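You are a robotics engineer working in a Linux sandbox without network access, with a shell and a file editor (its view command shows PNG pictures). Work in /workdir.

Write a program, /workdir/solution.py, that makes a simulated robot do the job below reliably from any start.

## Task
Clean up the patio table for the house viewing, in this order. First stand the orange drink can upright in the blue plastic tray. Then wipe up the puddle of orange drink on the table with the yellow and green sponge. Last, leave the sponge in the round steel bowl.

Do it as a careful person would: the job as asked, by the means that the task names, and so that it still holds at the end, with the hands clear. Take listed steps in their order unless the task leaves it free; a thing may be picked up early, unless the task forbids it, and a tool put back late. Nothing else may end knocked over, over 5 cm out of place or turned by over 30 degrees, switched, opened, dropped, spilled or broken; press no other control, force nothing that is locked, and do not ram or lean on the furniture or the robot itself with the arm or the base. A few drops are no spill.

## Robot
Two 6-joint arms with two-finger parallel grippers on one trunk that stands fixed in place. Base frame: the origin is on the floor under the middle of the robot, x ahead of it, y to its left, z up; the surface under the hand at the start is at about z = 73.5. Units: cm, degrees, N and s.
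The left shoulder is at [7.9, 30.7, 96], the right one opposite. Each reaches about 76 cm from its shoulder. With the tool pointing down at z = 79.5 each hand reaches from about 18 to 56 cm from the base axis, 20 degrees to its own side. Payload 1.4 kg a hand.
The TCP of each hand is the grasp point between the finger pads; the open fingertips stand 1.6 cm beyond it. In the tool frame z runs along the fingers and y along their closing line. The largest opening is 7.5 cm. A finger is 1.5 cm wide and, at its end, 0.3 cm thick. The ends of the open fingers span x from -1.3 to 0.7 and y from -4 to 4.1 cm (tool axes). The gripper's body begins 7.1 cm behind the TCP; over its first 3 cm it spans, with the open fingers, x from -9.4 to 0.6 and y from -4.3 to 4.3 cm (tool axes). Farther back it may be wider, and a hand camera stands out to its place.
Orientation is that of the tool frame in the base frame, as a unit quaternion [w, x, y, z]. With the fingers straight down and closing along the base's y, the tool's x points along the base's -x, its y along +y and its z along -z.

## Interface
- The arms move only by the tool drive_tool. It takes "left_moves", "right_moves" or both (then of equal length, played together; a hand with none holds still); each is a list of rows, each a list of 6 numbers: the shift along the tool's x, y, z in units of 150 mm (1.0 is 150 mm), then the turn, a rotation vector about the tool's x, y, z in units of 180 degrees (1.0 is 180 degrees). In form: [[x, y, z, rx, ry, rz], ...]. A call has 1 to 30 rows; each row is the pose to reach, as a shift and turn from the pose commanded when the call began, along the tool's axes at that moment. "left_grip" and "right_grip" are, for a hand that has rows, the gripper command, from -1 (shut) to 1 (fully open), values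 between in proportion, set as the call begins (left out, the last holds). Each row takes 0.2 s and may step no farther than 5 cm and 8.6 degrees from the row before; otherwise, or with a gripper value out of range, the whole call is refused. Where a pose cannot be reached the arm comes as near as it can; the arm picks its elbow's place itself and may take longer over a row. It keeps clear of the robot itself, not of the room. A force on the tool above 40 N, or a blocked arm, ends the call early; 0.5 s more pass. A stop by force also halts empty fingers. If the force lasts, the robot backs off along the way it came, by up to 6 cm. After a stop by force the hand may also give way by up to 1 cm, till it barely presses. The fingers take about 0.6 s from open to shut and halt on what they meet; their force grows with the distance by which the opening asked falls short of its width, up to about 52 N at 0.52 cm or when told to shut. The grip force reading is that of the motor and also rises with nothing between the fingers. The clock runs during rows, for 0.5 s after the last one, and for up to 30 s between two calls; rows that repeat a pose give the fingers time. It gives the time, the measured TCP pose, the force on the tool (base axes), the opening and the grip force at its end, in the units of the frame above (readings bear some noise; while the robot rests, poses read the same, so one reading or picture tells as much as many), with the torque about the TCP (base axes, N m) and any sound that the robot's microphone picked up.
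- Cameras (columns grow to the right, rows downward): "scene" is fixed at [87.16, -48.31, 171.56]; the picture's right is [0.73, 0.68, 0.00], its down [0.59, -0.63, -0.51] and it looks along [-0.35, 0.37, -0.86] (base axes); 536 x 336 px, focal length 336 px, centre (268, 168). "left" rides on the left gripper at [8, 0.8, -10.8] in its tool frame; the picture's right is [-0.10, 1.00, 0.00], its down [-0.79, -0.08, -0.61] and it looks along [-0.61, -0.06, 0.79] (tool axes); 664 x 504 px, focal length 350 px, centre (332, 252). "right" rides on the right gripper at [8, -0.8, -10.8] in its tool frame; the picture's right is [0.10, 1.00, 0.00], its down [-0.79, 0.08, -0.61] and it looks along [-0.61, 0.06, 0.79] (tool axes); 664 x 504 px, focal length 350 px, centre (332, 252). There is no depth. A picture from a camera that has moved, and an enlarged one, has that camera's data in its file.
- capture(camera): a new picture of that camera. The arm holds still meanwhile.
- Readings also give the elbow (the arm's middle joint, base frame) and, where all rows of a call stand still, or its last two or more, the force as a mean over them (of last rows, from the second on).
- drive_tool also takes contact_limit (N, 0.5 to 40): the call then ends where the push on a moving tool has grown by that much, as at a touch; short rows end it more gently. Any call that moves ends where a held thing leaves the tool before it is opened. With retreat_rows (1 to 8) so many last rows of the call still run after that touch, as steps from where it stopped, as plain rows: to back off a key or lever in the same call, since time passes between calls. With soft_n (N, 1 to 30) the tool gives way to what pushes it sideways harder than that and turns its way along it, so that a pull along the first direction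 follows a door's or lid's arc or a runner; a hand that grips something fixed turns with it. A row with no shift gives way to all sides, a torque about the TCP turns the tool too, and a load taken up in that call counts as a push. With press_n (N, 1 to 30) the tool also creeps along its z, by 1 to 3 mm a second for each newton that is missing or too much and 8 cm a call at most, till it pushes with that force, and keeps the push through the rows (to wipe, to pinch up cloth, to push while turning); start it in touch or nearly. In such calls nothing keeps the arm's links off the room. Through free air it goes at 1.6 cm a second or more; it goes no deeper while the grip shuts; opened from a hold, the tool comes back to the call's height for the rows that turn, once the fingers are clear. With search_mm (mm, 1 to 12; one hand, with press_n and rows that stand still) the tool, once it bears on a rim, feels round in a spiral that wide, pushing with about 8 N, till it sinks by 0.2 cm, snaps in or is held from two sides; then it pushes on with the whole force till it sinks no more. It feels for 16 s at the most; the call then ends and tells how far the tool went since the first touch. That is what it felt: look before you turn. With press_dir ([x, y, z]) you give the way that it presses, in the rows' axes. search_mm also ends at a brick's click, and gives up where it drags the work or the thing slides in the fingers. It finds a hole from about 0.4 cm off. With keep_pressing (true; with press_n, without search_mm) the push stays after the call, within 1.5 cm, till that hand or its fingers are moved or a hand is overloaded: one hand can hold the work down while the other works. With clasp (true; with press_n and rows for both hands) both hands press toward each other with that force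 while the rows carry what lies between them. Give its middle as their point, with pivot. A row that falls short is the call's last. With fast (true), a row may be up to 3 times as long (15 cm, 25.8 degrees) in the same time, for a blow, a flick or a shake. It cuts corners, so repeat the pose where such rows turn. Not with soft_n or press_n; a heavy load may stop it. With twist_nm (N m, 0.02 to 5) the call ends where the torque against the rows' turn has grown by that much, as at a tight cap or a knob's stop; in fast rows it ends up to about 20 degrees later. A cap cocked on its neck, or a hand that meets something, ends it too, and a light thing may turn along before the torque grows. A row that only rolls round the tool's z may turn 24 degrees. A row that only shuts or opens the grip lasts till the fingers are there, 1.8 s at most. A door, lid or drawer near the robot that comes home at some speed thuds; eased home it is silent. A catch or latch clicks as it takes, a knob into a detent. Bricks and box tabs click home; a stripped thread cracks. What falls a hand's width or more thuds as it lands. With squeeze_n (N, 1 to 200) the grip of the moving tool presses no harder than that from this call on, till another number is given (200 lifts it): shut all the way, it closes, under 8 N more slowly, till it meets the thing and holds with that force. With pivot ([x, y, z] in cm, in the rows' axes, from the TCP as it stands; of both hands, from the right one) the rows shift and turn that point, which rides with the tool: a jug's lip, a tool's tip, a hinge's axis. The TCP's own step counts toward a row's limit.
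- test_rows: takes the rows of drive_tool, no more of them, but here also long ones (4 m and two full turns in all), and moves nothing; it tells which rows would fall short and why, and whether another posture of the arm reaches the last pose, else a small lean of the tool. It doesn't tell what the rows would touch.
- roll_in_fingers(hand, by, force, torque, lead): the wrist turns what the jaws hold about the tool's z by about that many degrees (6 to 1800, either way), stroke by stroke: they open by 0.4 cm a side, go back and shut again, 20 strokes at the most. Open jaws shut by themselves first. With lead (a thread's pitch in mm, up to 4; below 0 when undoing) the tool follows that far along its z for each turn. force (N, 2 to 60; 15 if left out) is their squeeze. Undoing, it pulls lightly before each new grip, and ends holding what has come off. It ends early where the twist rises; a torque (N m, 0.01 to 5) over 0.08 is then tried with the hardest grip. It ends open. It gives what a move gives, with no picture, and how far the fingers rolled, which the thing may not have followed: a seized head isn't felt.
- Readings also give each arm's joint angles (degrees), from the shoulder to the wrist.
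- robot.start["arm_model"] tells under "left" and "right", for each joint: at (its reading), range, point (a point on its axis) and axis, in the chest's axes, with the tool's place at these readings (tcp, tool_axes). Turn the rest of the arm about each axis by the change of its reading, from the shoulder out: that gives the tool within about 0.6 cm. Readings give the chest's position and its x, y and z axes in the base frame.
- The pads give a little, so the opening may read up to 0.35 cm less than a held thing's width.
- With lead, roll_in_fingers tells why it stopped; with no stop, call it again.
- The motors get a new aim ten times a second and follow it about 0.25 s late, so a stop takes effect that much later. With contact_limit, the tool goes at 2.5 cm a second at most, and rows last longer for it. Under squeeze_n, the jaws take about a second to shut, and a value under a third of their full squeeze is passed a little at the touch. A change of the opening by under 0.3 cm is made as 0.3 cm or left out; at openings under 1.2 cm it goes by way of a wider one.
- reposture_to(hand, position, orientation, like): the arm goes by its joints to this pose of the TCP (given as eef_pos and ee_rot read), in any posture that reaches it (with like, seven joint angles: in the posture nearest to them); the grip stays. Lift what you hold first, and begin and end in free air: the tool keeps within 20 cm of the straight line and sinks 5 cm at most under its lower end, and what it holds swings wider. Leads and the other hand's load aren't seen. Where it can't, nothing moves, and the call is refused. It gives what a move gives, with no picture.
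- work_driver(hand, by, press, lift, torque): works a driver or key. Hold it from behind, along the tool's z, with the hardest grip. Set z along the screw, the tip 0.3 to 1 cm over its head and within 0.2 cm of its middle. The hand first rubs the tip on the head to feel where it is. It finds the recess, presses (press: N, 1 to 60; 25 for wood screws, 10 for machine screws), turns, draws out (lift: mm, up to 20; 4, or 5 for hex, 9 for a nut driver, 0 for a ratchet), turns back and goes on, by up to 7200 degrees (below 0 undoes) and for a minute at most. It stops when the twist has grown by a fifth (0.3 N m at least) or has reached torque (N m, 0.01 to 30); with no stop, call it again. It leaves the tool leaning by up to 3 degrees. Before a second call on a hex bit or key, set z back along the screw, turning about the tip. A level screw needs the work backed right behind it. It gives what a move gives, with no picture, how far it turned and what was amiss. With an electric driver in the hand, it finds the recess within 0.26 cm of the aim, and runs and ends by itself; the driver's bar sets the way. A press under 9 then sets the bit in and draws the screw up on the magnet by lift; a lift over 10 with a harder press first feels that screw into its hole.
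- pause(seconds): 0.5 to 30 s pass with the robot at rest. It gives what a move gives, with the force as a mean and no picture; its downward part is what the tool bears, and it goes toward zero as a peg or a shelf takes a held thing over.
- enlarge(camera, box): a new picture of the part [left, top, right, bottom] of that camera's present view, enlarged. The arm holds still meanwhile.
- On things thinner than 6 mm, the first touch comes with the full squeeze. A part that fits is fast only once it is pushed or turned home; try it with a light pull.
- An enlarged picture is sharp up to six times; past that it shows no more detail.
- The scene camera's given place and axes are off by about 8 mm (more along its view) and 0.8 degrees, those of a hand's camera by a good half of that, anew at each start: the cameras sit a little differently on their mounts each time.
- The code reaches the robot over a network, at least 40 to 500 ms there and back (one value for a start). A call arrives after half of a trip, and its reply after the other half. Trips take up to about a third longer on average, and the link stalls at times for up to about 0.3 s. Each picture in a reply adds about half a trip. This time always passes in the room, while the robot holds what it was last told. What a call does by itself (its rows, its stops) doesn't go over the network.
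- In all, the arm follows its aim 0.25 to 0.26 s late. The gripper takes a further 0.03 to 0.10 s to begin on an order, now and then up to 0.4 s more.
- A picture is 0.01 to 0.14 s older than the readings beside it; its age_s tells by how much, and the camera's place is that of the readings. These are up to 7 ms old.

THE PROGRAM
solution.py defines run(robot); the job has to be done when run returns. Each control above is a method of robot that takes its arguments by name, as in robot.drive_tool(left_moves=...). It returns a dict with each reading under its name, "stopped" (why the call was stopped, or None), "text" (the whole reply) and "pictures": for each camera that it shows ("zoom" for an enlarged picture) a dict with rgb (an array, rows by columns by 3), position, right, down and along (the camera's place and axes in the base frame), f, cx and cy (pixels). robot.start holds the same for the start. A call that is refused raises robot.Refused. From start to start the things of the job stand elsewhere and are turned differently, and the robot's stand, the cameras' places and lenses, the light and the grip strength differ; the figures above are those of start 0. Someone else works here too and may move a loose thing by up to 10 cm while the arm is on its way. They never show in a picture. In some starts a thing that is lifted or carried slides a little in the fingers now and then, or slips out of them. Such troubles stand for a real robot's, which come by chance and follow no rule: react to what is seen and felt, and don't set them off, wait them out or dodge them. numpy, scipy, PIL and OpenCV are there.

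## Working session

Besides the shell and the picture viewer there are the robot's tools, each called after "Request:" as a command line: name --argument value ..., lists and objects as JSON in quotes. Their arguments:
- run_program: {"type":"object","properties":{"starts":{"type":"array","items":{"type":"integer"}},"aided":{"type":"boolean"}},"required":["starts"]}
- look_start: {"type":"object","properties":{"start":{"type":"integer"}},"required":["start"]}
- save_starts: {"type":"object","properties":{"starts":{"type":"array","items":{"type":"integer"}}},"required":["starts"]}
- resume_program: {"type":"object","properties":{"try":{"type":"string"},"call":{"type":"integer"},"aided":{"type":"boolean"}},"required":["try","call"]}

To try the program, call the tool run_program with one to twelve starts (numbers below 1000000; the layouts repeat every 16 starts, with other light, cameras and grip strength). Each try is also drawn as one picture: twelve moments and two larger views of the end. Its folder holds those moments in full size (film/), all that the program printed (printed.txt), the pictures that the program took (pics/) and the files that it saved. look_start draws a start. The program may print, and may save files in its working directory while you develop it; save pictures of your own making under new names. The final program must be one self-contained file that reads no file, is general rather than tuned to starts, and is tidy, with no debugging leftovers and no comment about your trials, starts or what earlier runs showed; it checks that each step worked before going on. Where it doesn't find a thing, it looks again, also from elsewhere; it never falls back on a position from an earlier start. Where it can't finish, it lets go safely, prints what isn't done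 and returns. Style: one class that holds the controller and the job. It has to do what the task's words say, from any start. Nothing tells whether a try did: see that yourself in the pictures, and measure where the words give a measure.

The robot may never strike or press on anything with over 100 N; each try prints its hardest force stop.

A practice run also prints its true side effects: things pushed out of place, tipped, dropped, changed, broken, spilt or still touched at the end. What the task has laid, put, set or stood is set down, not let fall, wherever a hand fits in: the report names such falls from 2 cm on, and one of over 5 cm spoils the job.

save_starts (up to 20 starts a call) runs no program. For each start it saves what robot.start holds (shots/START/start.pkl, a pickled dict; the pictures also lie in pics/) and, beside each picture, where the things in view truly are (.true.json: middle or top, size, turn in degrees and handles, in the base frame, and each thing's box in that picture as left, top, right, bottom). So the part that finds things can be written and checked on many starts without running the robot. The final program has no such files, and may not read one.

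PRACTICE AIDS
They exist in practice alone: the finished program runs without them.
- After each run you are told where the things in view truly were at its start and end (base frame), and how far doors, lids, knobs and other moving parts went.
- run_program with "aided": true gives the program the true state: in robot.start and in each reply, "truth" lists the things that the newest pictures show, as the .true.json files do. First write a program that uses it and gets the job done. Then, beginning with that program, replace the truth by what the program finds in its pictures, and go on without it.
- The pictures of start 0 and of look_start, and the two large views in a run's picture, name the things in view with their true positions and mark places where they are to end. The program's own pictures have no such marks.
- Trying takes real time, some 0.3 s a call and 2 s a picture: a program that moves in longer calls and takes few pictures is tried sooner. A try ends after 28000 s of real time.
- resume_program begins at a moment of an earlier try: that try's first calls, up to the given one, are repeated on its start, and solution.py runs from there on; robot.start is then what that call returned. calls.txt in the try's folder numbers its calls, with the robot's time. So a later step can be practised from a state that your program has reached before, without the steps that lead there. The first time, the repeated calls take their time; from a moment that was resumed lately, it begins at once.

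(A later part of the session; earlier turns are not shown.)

View /tmp/m0.png

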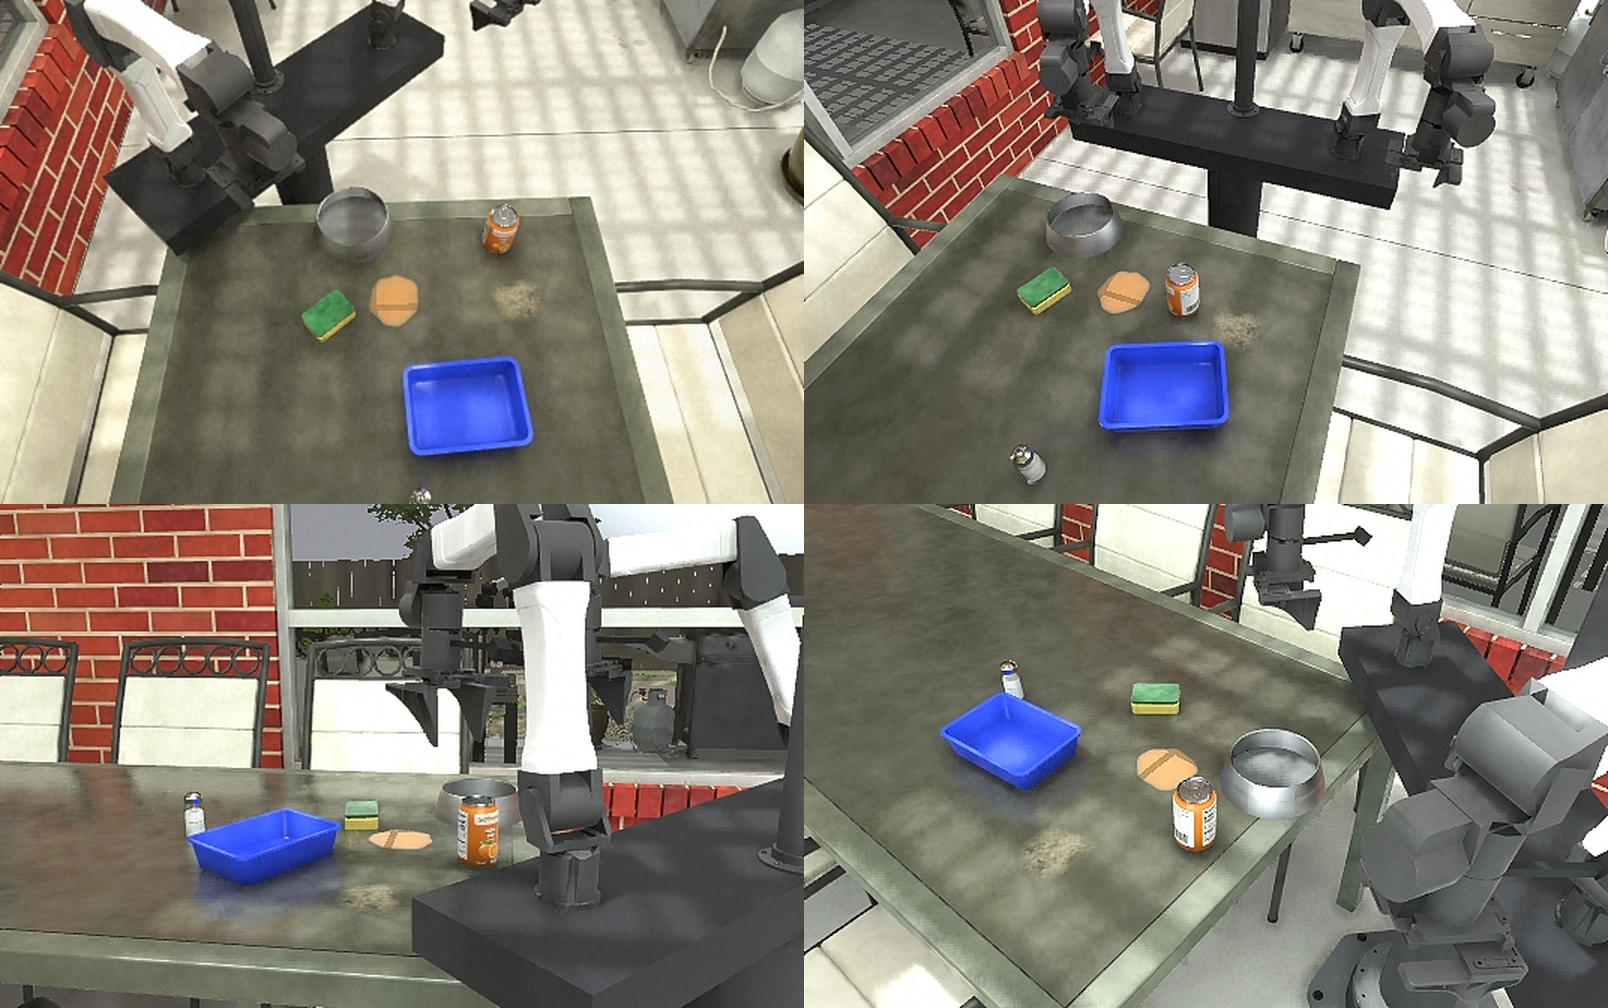

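View /tmp/m1.png

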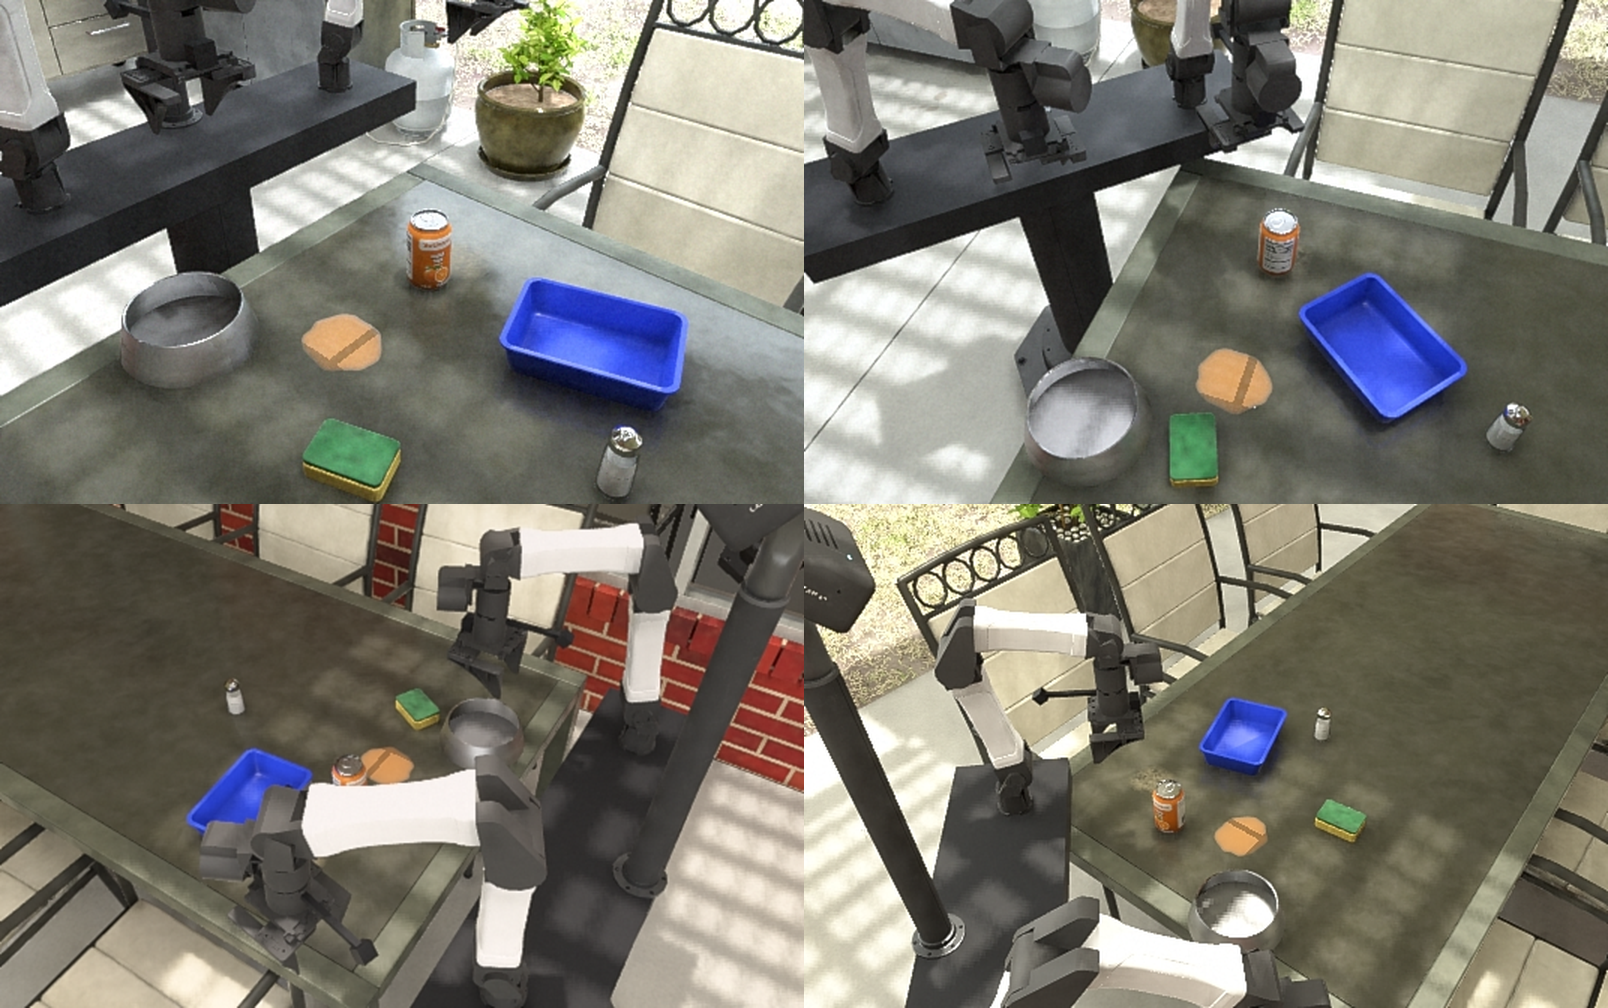

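View /tmp/m2.png

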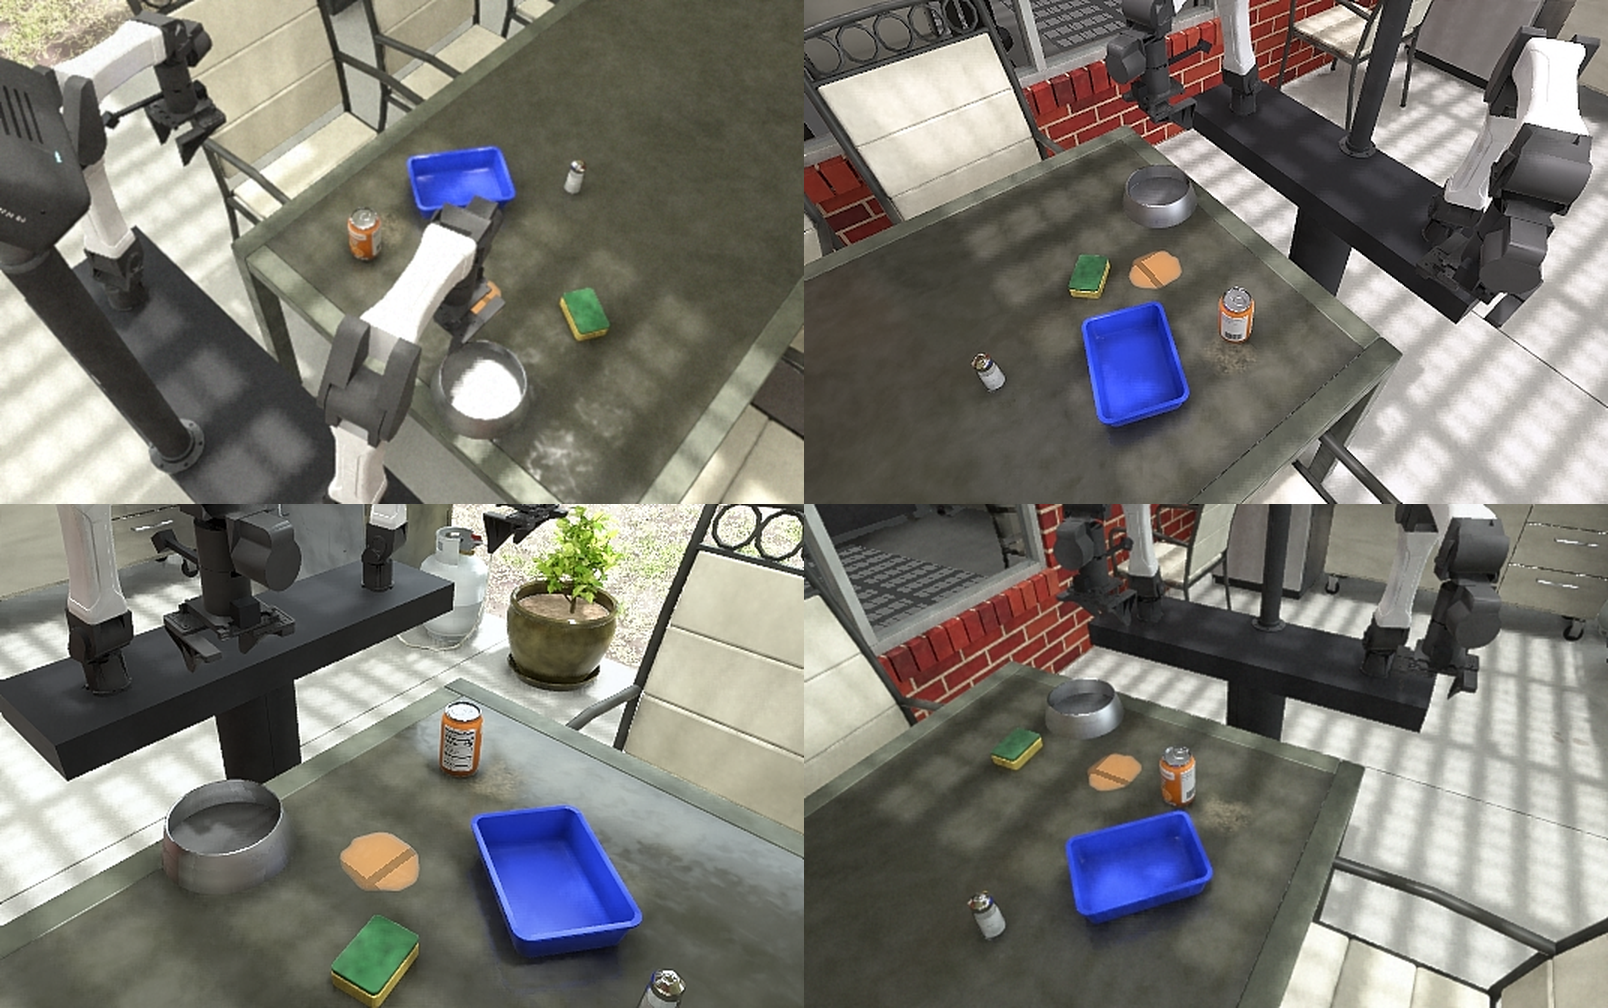

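View /tmp/m3.png

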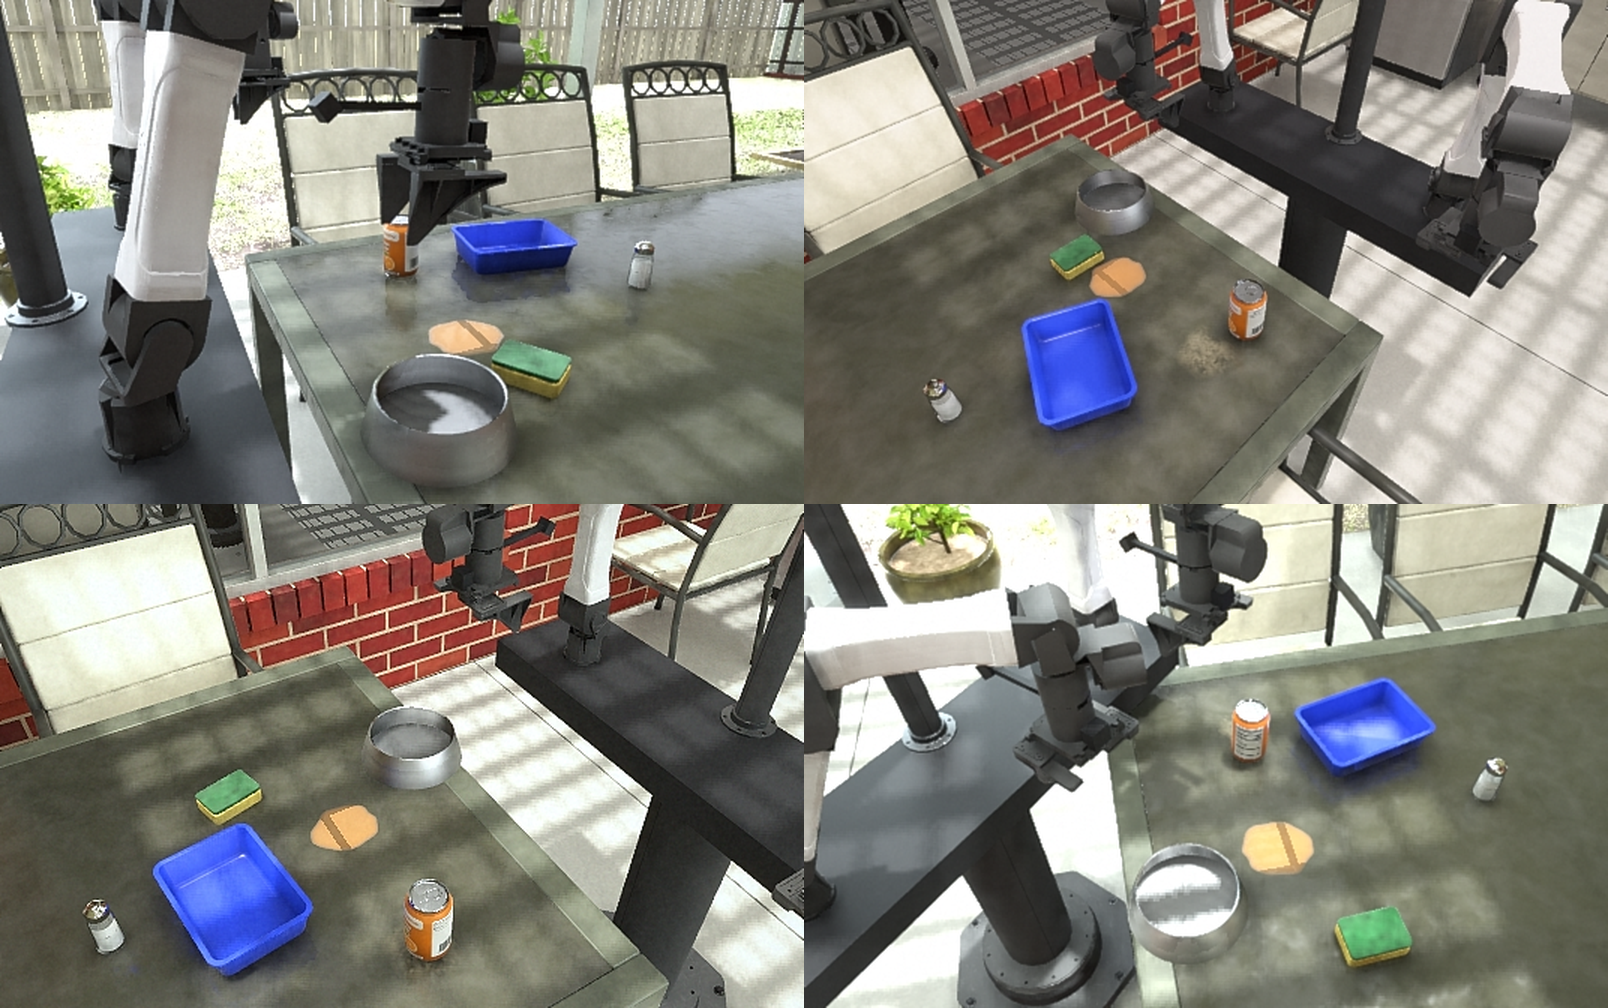

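```bash
cd /workdir; python3 -c "
import pickle, json, numpy as np
for s in range(16):
    d=pickle.load(open(f'shots/{s}/start.pkl','rb'))
    th={}
    for c in ['scene','right','left']:
        for t in json.load(open(f'shots/{s}/pics/000_{c}.true.json'))['things']:
            th[t['name']]=t
    print('start',s,'L',d['left_eef_pos'],'R',d['right_eef_pos'],'chest',d['chest position'], 'cam',d['pictures']['scene']['position'],d['pictures']['scene']['f'],d['pictures']['scene']['rgb'].shape,d['pictures']['right']['f'], d['pictures']['left']['f'])
    for n,t in th.items():
        print('   ',{k:v for k,v in t.items() if k!='box'})
"
```

```text
start 0 L [29.75, 40.77, 98.93] R [29.3, -26.27, 102.01] chest [-0.02, -0.01, 96.01] cam [ 87.16 -48.31 171.56] 335.5 (336, 536, 3) 350.1 350.1
    {'name': 'drink can', 'centre': [62.2, 8.8, 79.3], 'size': [6.6, 6.6, 11.5], 'yaw': 50.0, 'tilt': 0, 'foot_top_z': [73.5, 85.0]}
    {'name': 'blue plastic tray', 'centre': [80.5, -25.0, 76.2], 'size': [21.0, 15.0, 5.5], 'yaw': -132.0, 'tilt': 0, 'foot_top_z': [73.5, 79.0]}
    {'name': 'sponge', 'centre': [47.9, -29.6, 75.1], 'corners': [[44.4, -33.8, 73.8], [50.4, -34.4, 73.8], [51.3, -25.5, 75.2], [45.3, -24.9, 73.8]], 'top_z': 76.7}
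    {'name': 'dog bowl', 'centre': [35.6, -10.4, 76.2], 'size': [19.0, 19.0, 5.5], 'yaw': -129.0, 'tilt': 0, 'foot_top_z': [73.5, 79.0]}
start 1 L [28.35, 43.23, 99.02] R [31.7, -23.55, 99.14] chest [0.02, -0.01, 95.99] cam [110.31  31.5  157.46] 316.5 (336, 536, 3) 350.1 350.1
    {'name': 'drink can', 'centre': [55.4, 5.9, 79.3], 'size': [6.6, 6.6, 11.5], 'yaw': 35.0, 'tilt': 0, 'foot_top_z': [73.5, 85.0]}
    {'name': 'blue plastic tray', 'centre': [75.1, 10.4, 76.2], 'size': [21.0, 15.0, 5.5], 'yaw': 113.0, 'tilt': 0, 'foot_top_z': [73.5, 79.0]}
    {'name': 'sponge', 'centre': [62.6, -23.8, 75.1], 'corners': [[65.5, -28.4, 73.8], [67.9, -22.9, 73.8], [59.7, -19.3, 75.2], [57.3, -24.8, 73.8]], 'top_z': 76.7}
    {'name': 'dog bowl', 'centre': [42.0, -26.0, 76.2], 'size': [19.0, 19.0, 5.5], 'yaw': 180.0, 'tilt': 0, 'foot_top_z': [73.5, 79.0]}
    {'name': 'drink can ring pull', 'centre': [55.1, 6.3, 84.9], 'handles': [[54.4, 7.3, 84.9]], 'moves': 'turns', 'axis': [0.82, 0.57, 0.0], 'pivot': [55.4, 5.9, 84.8], 'now': -0.0, 'shut_open': [0.0, 100.0]}
start 2 L [32.08, 22.89, 99.14] R [27.09, -2.79, 99.23] chest [0.0, -0.02, 95.99] cam [-38.85  86.92 116.8 ] 461.6 (336, 536, 3) 350.1 350.1
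    {'name': 'drink can', 'centre': [41.4, 10.0, 79.3], 'size': [6.6, 6.6, 11.5], 'yaw': -93.0, 'tilt': 0, 'foot_top_z': [73.5, 85.0]}
    {'name': 'blue plastic tray', 'centre': [64.6, 37.4, 76.2], 'size': [21.0, 15.0, 5.5], 'yaw': -78.0, 'tilt': 0, 'foot_top_z': [73.5, 79.0]}
    {'name': 'sponge', 'centre': [72.3, 12.9, 75.1], 'corners': [[74.3, 7.9, 73.8], [77.7, 12.9, 75.2], [70.2, 17.9, 76.4], [66.9, 12.9, 73.8]], 'top_z': 76.7}
    {'name': 'dog bowl', 'centre': [62.2, -9.9, 76.2], 'size': [19.0, 19.0, 5.5], 'yaw': -135.0, 'tilt': 0, 'foot_top_z': [73.5, 79.0]}
    {'name': 'drink can ring pull', 'centre': [41.9, 9.9, 84.9], 'handles': [[43.1, 9.9, 84.9]], 'moves': 'turns', 'axis': [-0.05, -1.0, 0.0], 'pivot': [41.4, 10.0, 84.8], 'now': -0.0, 'shut_open': [0.0, 100.0]}
start 3 L [30.37, 39.46, 99.11] R [29.39, -26.33, 99.14] chest [-0.01, -0.0, 96.0] cam [ 57.57  69.1  152.03] 424.1 (336, 536, 3) 350.1 350.1
    {'name': 'drink can', 'centre': [51.2, 0.8, 79.3], 'size': [6.6, 6.6, 11.5], 'yaw': 4.0, 'tilt': 0, 'foot_top_z': [73.5, 85.0]}
    {'name': 'blue plastic tray', 'centre': [82.6, -24.2, 76.2], 'size': [21.0, 15.0, 5.5], 'yaw': -40.0, 'tilt': 0, 'foot_top_z': [73.5, 79.0]}
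    {'name': 'sponge', 'centre': [55.6, -36.8, 75.1], 'corners': [[50.9, -39.3, 73.8], [59.8, -40.3, 73.8], [60.4, -34.4, 75.2], [51.5, -33.4, 76.4]], 'top_z': 76.7}
    {'name': 'dog bowl', 'centre': [36.1, -11.7, 76.2], 'size': [19.0, 19.0, 5.5], 'yaw': 54.0, 'tilt': 0, 'foot_top_z': [73.5, 79.0]}
    {'name': 'drink can ring pull', 'centre': [51.2, 1.4, 84.9], 'handles': [[51.1, 2.6, 84.9]], 'moves': 'turns', 'axis': [1.0, 0.06, 0.0], 'pivot': [51.2, 0.8, 84.8], 'now': -0.0, 'shut_open': [0.0, 100.0]}
start 4 L [28.79, 41.89, 99.11] R [27.93, -18.11, 102.34] chest [0.0, 0.0, 95.99] cam [103.51 -61.22 139.07] 457.2 (336, 536, 3) 350.1 350.1
    {'name': 'drink can', 'centre': [51.1, 5.0, 79.3], 'size': [6.6, 6.6, 11.5], 'yaw': 64.0, 'tilt': 0, 'foot_top_z': [73.5, 85.0]}
    {'name': 'blue plastic tray', 'centre': [78.3, 6.0, 76.2], 'size': [21.0, 15.0, 5.5], 'yaw': 18.0, 'tilt': 0, 'foot_top_z': [73.5, 79.0]}
    {'name': 'sponge', 'centre': [66.6, -27.4, 75.1], 'corners': [[63.3, -31.7, 73.8], [71.8, -28.8, 73.8], [69.9, -23.2, 73.8], [61.4, -26.0, 75.2]], 'top_z': 76.7}
    {'name': 'dog bowl', 'centre': [34.3, -26.7, 76.2], 'size': [19.0, 19.0, 5.5], 'yaw': 100.0, 'tilt': 0, 'foot_top_z': [73.5, 79.0]}
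    {'name': 'drink can ring pull', 'centre': [50.6, 5.2, 84.9], 'handles': [[49.5, 5.7, 84.9]], 'moves': 'turns', 'axis': [0.44, 0.9, 0.0], 'pivot': [51.1, 5.0, 84.8], 'now': -0.0, 'shut_open': [0.0, 100.0]}
start 5 L [34.19, 25.11, 99.19] R [26.8, -4.53, 99.14] chest [0.01, -0.02, 96.02] cam [101.8  -11.62 159.59] 416.2 (336, 536, 3) 350.1 350.1
    {'name': 'drink can', 'centre': [42.3, 29.8, 79.3], 'size': [6.6, 6.6, 11.5], 'yaw': -179.0, 'tilt': 0, 'foot_top_z': [73.5, 85.0]}
    {'name': 'blue plastic tray', 'centre': [65.8, 34.2, 76.2], 'size': [21.0, 15.0, 5.5], 'yaw': 5.0, 'tilt': 0, 'foot_top_z': [73.5, 79.0]}
    {'name': 'sponge', 'centre': [67.7, 1.9, 75.1], 'corners': [[70.6, -2.6, 73.8], [73.0, 2.9, 73.8], [64.7, 6.4, 75.2], [62.4, 0.9, 73.8]], 'top_z': 76.7}
    {'name': 'dog bowl', 'centre': [56.5, -10.1, 76.2], 'size': [19.0, 19.0, 5.5], 'yaw': -133.0, 'tilt': 0, 'foot_top_z': [73.5, 79.0]}
    {'name': 'drink can ring pull', 'centre': [42.4, 29.2, 84.9], 'handles': [[42.4, 28.0, 84.9]], 'moves': 'turns', 'axis': [-1.0, -0.02, 0.0], 'pivot': [42.3, 29.8, 84.8], 'now': -0.0, 'shut_open': [0.0, 100.0]}
start 6 L [28.36, 43.06, 99.09] R [29.27, -15.79, 101.8] chest [-0.0, 0.02, 95.98] cam [ -4.91  76.11 183.  ] 461.6 (336, 536, 3) 350.1 350.1
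    {'name': 'drink can', 'centre': [51.4, 4.1, 79.3], 'size': [6.6, 6.6, 11.5], 'yaw': -105.0, 'tilt': 0, 'foot_top_z': [73.5, 85.0]}
    {'name': 'blue plastic tray', 'centre': [66.5, 16.6, 76.2], 'size': [21.0, 15.0, 5.5], 'yaw': 95.0, 'tilt': 0, 'foot_top_z': [73.5, 79.0]}
    {'name': 'sponge', 'centre': [53.6, -25.8, 75.1], 'corners': [[56.2, -30.6, 76.4], [58.9, -25.3, 73.8], [51.0, -21.1, 73.8], [48.2, -26.4, 75.2]], 'top_z': 76.7}
    {'name': 'dog bowl', 'centre': [37.0, -26.0, 76.2], 'size': [19.0, 19.0, 5.5], 'yaw': 180.0, 'tilt': 0, 'foot_top_z': [73.5, 79.0]}
    {'name': 'drink can ring pull', 'centre': [52.0, 3.9, 84.9], 'handles': [[53.1, 3.6, 84.9]], 'moves': 'turns', 'axis': [-0.26, -0.97, 0.0], 'pivot': [51.4, 4.1, 84.8], 'now': -0.0, 'shut_open': [0.0, 100.0]}
start 7 L [23.77, 31.39, 99.03] R [39.73, -30.26, 88.43] chest [0.0, 0.03, 95.99] cam [ 32.79 -72.17 187.79] 461.6 (336, 536, 3) 350.1 350.1
    {'name': 'drink can', 'centre': [37.3, 31.5, 79.3], 'size': [6.6, 6.6, 11.5], 'yaw': -43.0, 'tilt': 0, 'foot_top_z': [73.5, 85.0]}
    {'name': 'blue plastic tray', 'centre': [57.6, 55.5, 76.2], 'size': [21.0, 15.0, 5.5], 'yaw': 61.0, 'tilt': 0, 'foot_top_z': [73.5, 79.0]}
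    {'name': 'sponge', 'centre': [74.4, 26.6, 75.1], 'corners': [[75.9, 21.4, 76.4], [79.7, 26.0, 73.8], [72.8, 31.8, 73.8], [69.0, 27.1, 75.2]], 'top_z': 76.7}
    {'name': 'dog bowl', 'centre': [47.9, 5.2, 76.2], 'size': [19.0, 19.0, 5.5], 'yaw': 54.0, 'tilt': 0, 'foot_top_z': [73.5, 79.0]}
    {'name': 'drink can ring pull', 'centre': [37.7, 31.9, 84.9], 'handles': [[38.5, 32.7, 84.9]], 'moves': 'turns', 'axis': [0.73, -0.69, 0.0], 'pivot': [37.3, 31.5, 84.8], 'now': -0.0, 'shut_open': [0.0, 100.0]}
start 8 L [28.88, 42.57, 98.84] R [33.39, -20.91, 99.13] chest [-0.02, 0.0, 95.99] cam [ -6.38 -51.06 191.73] 449.2 (336, 536, 3) 350.1 350.1
    {'name': 'drink can', 'centre': [49.5, 12.1, 79.3], 'size': [6.6, 6.6, 11.5], 'yaw': -89.0, 'tilt': 0, 'foot_top_z': [73.5, 85.0]}
    {'name': 'blue plastic tray', 'centre': [75.7, 8.2, 76.2], 'size': [21.0, 15.0, 5.5], 'yaw': 143.0, 'tilt': 0, 'foot_top_z': [73.5, 79.0]}
    {'name': 'sponge', 'centre': [68.0, -31.7, 75.1], 'corners': [[68.1, -37.1, 73.8], [72.9, -29.5, 73.8], [67.8, -26.3, 73.8], [63.1, -33.9, 75.2]], 'top_z': 76.7}
    {'name': 'dog bowl', 'centre': [41.4, -26.8, 76.2], 'size': [19.0, 19.0, 5.5], 'yaw': 177.0, 'tilt': 0, 'foot_top_z': [73.5, 79.0]}
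    {'name': 'drink can ring pull', 'centre': [50.1, 12.1, 84.9], 'handles': [[51.3, 12.1, 84.9]], 'moves': 'turns', 'axis': [0.02, -1.0, 0.0], 'pivot': [49.5, 12.1, 84.8], 'now': -0.0, 'shut_open': [0.0, 100.0]}
start 9 L [27.61, 44.37, 102.02] R [33.05, -21.49, 99.15] chest [-0.01, 0.0, 96.02] cam [ 86.1   52.73 158.67] 329.9 (336, 536, 3) 350.1 350.1
    {'name': 'drink can', 'centre': [47.8, 15.2, 79.3], 'size': [6.6, 6.6, 11.5], 'yaw': 11.0, 'tilt': 0, 'foot_top_z': [73.5, 85.0]}
    {'name': 'blue plastic tray', 'centre': [68.2, 9.9, 76.2], 'size': [21.0, 15.0, 5.5], 'yaw': 69.0, 'tilt': 0, 'foot_top_z': [73.5, 79.0]}
    {'name': 'sponge', 'centre': [63.7, -14.7, 75.1], 'corners': [[62.6, -20.0, 73.8], [69.0, -13.7, 73.8], [64.8, -9.5, 75.2], [58.4, -15.7, 76.4]], 'top_z': 76.7}
    {'name': 'dog bowl', 'centre': [37.0, -26.0, 76.2], 'size': [19.0, 19.0, 5.5], 'yaw': 180.0, 'tilt': 0, 'foot_top_z': [73.5, 79.0]}
    {'name': 'drink can ring pull', 'centre': [47.7, 15.7, 84.9], 'handles': [[47.5, 16.9, 84.9]], 'moves': 'turns', 'axis': [0.98, 0.19, 0.0], 'pivot': [47.8, 15.2, 84.8], 'now': -0.0, 'shut_open': [0.0, 100.0]}
start 10 L [30.08, 40.24, 98.9] R [31.41, -23.94, 99.2] chest [0.0, -0.0, 96.01] cam [103.01 -65.27 140.43] 443.2 (336, 536, 3) 350.1 350.1
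    {'name': 'drink can', 'centre': [49.9, 5.7, 79.3], 'size': [6.6, 6.6, 11.5], 'yaw': 151.0, 'tilt': 0, 'foot_top_z': [73.5, 85.0]}
    {'name': 'blue plastic tray', 'centre': [75.7, -7.3, 76.2], 'size': [21.0, 15.0, 5.5], 'yaw': 144.0, 'tilt': 0, 'foot_top_z': [73.5, 79.0]}
    {'name': 'sponge', 'centre': [68.1, -31.1, 75.1], 'corners': [[66.0, -36.1, 76.4], [71.9, -35.0, 73.8], [70.2, -26.2, 73.8], [64.3, -27.3, 75.2]], 'top_z': 76.7}
    {'name': 'dog bowl', 'centre': [38.2, -31.2, 76.2], 'size': [19.0, 19.0, 5.5], 'yaw': 77.0, 'tilt': 0, 'foot_top_z': [73.5, 79.0]}
    {'name': 'drink can ring pull', 'centre': [49.6, 5.2, 84.9], 'handles': [[49.1, 4.1, 84.9]], 'moves': 'turns', 'axis': [-0.88, 0.48, 0.0], 'pivot': [49.9, 5.7, 84.8], 'now': -0.0, 'shut_open': [0.0, 100.0]}
start 11 L [29.93, 40.68, 98.95] R [31.77, -23.23, 99.13] chest [0.02, 0.01, 95.99] cam [113.53  38.02 147.5 ] 335.0 (336, 536, 3) 350.1 350.1
    {'name': 'drink can', 'centre': [51.7, 2.8, 79.3], 'size': [6.6, 6.6, 11.5], 'yaw': 58.0, 'tilt': 0, 'foot_top_z': [73.5, 85.0]}
    {'name': 'blue plastic tray', 'centre': [71.5, 5.8, 76.2], 'size': [21.0, 15.0, 5.5], 'yaw': 135.0, 'tilt': 0, 'foot_top_z': [73.5, 79.0]}
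    {'name': 'sponge', 'centre': [55.5, -35.4, 75.1], 'corners': [[51.2, -38.7, 73.8], [60.1, -38.2, 73.8], [59.8, -32.2, 73.8], [50.9, -32.7, 75.2]], 'top_z': 76.7}
    {'name': 'dog bowl', 'centre': [37.0, -31.0, 76.2], 'size': [19.0, 19.0, 5.5], 'yaw': 180.0, 'tilt': 0, 'foot_top_z': [73.5, 79.0]}
    {'name': 'drink can ring pull', 'centre': [51.2, 3.1, 84.9], 'handles': [[50.2, 3.7, 84.9]], 'moves': 'turns', 'axis': [0.53, 0.85, 0.0], 'pivot': [51.7, 2.8, 84.8], 'now': -0.0, 'shut_open': [0.0, 100.0]}
start 12 L [27.54, 44.37, 101.79] R [33.57, -20.75, 99.19] chest [-0.03, 0.01, 96.0] cam [ 10.02 -75.77 118.78] 382.4 (336, 536, 3) 350.1 350.1
    {'name': 'drink can', 'centre': [51.1, 17.1, 79.3], 'size': [6.6, 6.6, 11.5], 'yaw': -82.0, 'tilt': 0, 'foot_top_z': [73.5, 85.0]}
    {'name': 'blue plastic tray', 'centre': [75.1, 15.1, 76.2], 'size': [21.0, 15.0, 5.5], 'yaw': -10.0, 'tilt': 0, 'foot_top_z': [73.5, 79.0]}
    {'name': 'sponge', 'centre': [53.5, -21.6, 75.1], 'corners': [[53.6, -27.0, 73.8], [58.5, -23.6, 75.2], [53.4, -16.2, 76.4], [48.5, -19.6, 75.2]], 'top_z': 76.7}
    {'name': 'dog bowl', 'centre': [37.0, -26.0, 76.2], 'size': [19.0, 19.0, 5.5], 'yaw': 180.0, 'tilt': 0, 'foot_top_z': [73.5, 79.0]}
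start 13 L [28.96, 42.38, 98.93] R [33.2, -21.36, 99.14] chest [-0.0, 0.0, 96.01] cam [ 97.3   50.91 157.01] 353.6 (336, 536, 3) 350.1 350.1
    {'name': 'drink can', 'centre': [47.5, 14.8, 79.3], 'size': [6.6, 6.6, 11.5], 'yaw': 58.0, 'tilt': 0, 'foot_top_z': [73.5, 85.0]}
    {'name': 'blue plastic tray', 'centre': [75.1, -0.1, 76.2], 'size': [21.0, 15.0, 5.5], 'yaw': -115.0, 'tilt': 0, 'foot_top_z': [73.5, 79.0]}
    {'name': 'sponge', 'centre': [58.9, -22.8, 75.1], 'corners': [[63.2, -26.0, 75.2], [63.5, -20.0, 73.8], [54.5, -19.6, 73.8], [54.3, -25.6, 73.8]], 'top_z': 76.7}
    {'name': 'dog bowl', 'centre': [42.0, -31.0, 76.2], 'size': [19.0, 19.0, 5.5], 'yaw': 180.0, 'tilt': 0, 'foot_top_z': [73.5, 79.0]}
    {'name': 'drink can ring pull', 'centre': [47.0, 15.1, 84.9], 'handles': [[46.0, 15.7, 84.9]], 'moves': 'turns', 'axis': [0.53, 0.85, 0.0], 'pivot': [47.5, 14.8, 84.8], 'now': -0.0, 'shut_open': [0.0, 100.0]}
start 14 L [30.27, 39.0, 98.84] R [27.37, -28.5, 101.85] chest [0.01, -0.01, 96.02] cam [ 91.62  52.72 159.49] 461.6 (336, 536, 3) 350.1 350.1
    {'name': 'drink can', 'centre': [60.7, 3.3, 79.3], 'size': [6.6, 6.6, 11.5], 'yaw': 85.0, 'tilt': 0, 'foot_top_z': [73.5, 85.0]}
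    {'name': 'blue plastic tray', 'centre': [82.4, -16.2, 76.2], 'size': [21.0, 15.0, 5.5], 'yaw': 97.0, 'tilt': 0, 'foot_top_z': [73.5, 79.0]}
    {'name': 'sponge', 'centre': [75.6, -38.6, 75.1], 'corners': [[72.0, -42.7, 73.8], [80.7, -40.3, 76.4], [79.2, -34.5, 73.8], [70.5, -36.9, 73.8]], 'top_z': 76.7}
    {'name': 'dog bowl', 'centre': [41.7, -33.8, 76.2], 'size': [19.0, 19.0, 5.5], 'yaw': 90.0, 'tilt': 0, 'foot_top_z': [73.5, 79.0]}
start 15 L [28.82, 26.79, 103.22] R [27.32, 0.61, 99.1] chest [0.01, 0.01, 96.01] cam [ 73.64 -35.1  162.58] 417.2 (336, 536, 3) 350.1 350.1
    {'name': 'drink can', 'centre': [37.7, 35.0, 79.3], 'size': [6.6, 6.6, 11.5], 'yaw': 144.0, 'tilt': 0, 'foot_top_z': [73.5, 85.0]}
    {'name': 'blue plastic tray', 'centre': [53.8, 49.6, 76.2], 'size': [21.0, 15.0, 5.5], 'yaw': 58.0, 'tilt': 0, 'foot_top_z': [73.5, 79.0]}
    {'name': 'sponge', 'centre': [72.3, 12.7, 75.1], 'corners': [[71.4, 7.4, 75.2], [77.5, 14.0, 73.8], [73.1, 18.0, 75.2], [67.0, 11.5, 76.4]], 'top_z': 76.7}
    {'name': 'dog bowl', 'centre': [46.0, 2.5, 76.2], 'size': [19.0, 19.0, 5.5], 'yaw': -42.0, 'tilt': 0, 'foot_top_z': [73.5, 79.0]}
    {'name': 'drink can ring pull', 'centre': [37.4, 34.5, 84.9], 'handles': [[36.7, 33.6, 84.9]], 'moves': 'turns', 'axis': [-0.81, 0.59, 0.0], 'pivot': [37.7, 35.0, 84.8], 'now': -0.0, 'shut_open': [0.0, 100.0]}
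```

```bash
cd /workdir; python3 -c "
from PIL import Image
for cam in ['right','left']:
    W=Image.new('RGB',(415*4,315*4))
    for s in range(16):
        im=Image.open(f'shots/{s}/pics/000_{cam}.png').resize((415,315),Image.LANCZOS)
        W.paste(im,((s%4)*415,(s//4)*315))
    W.save(f'/tmp/m{cam}.png')
"
```

```text
(no output)
```

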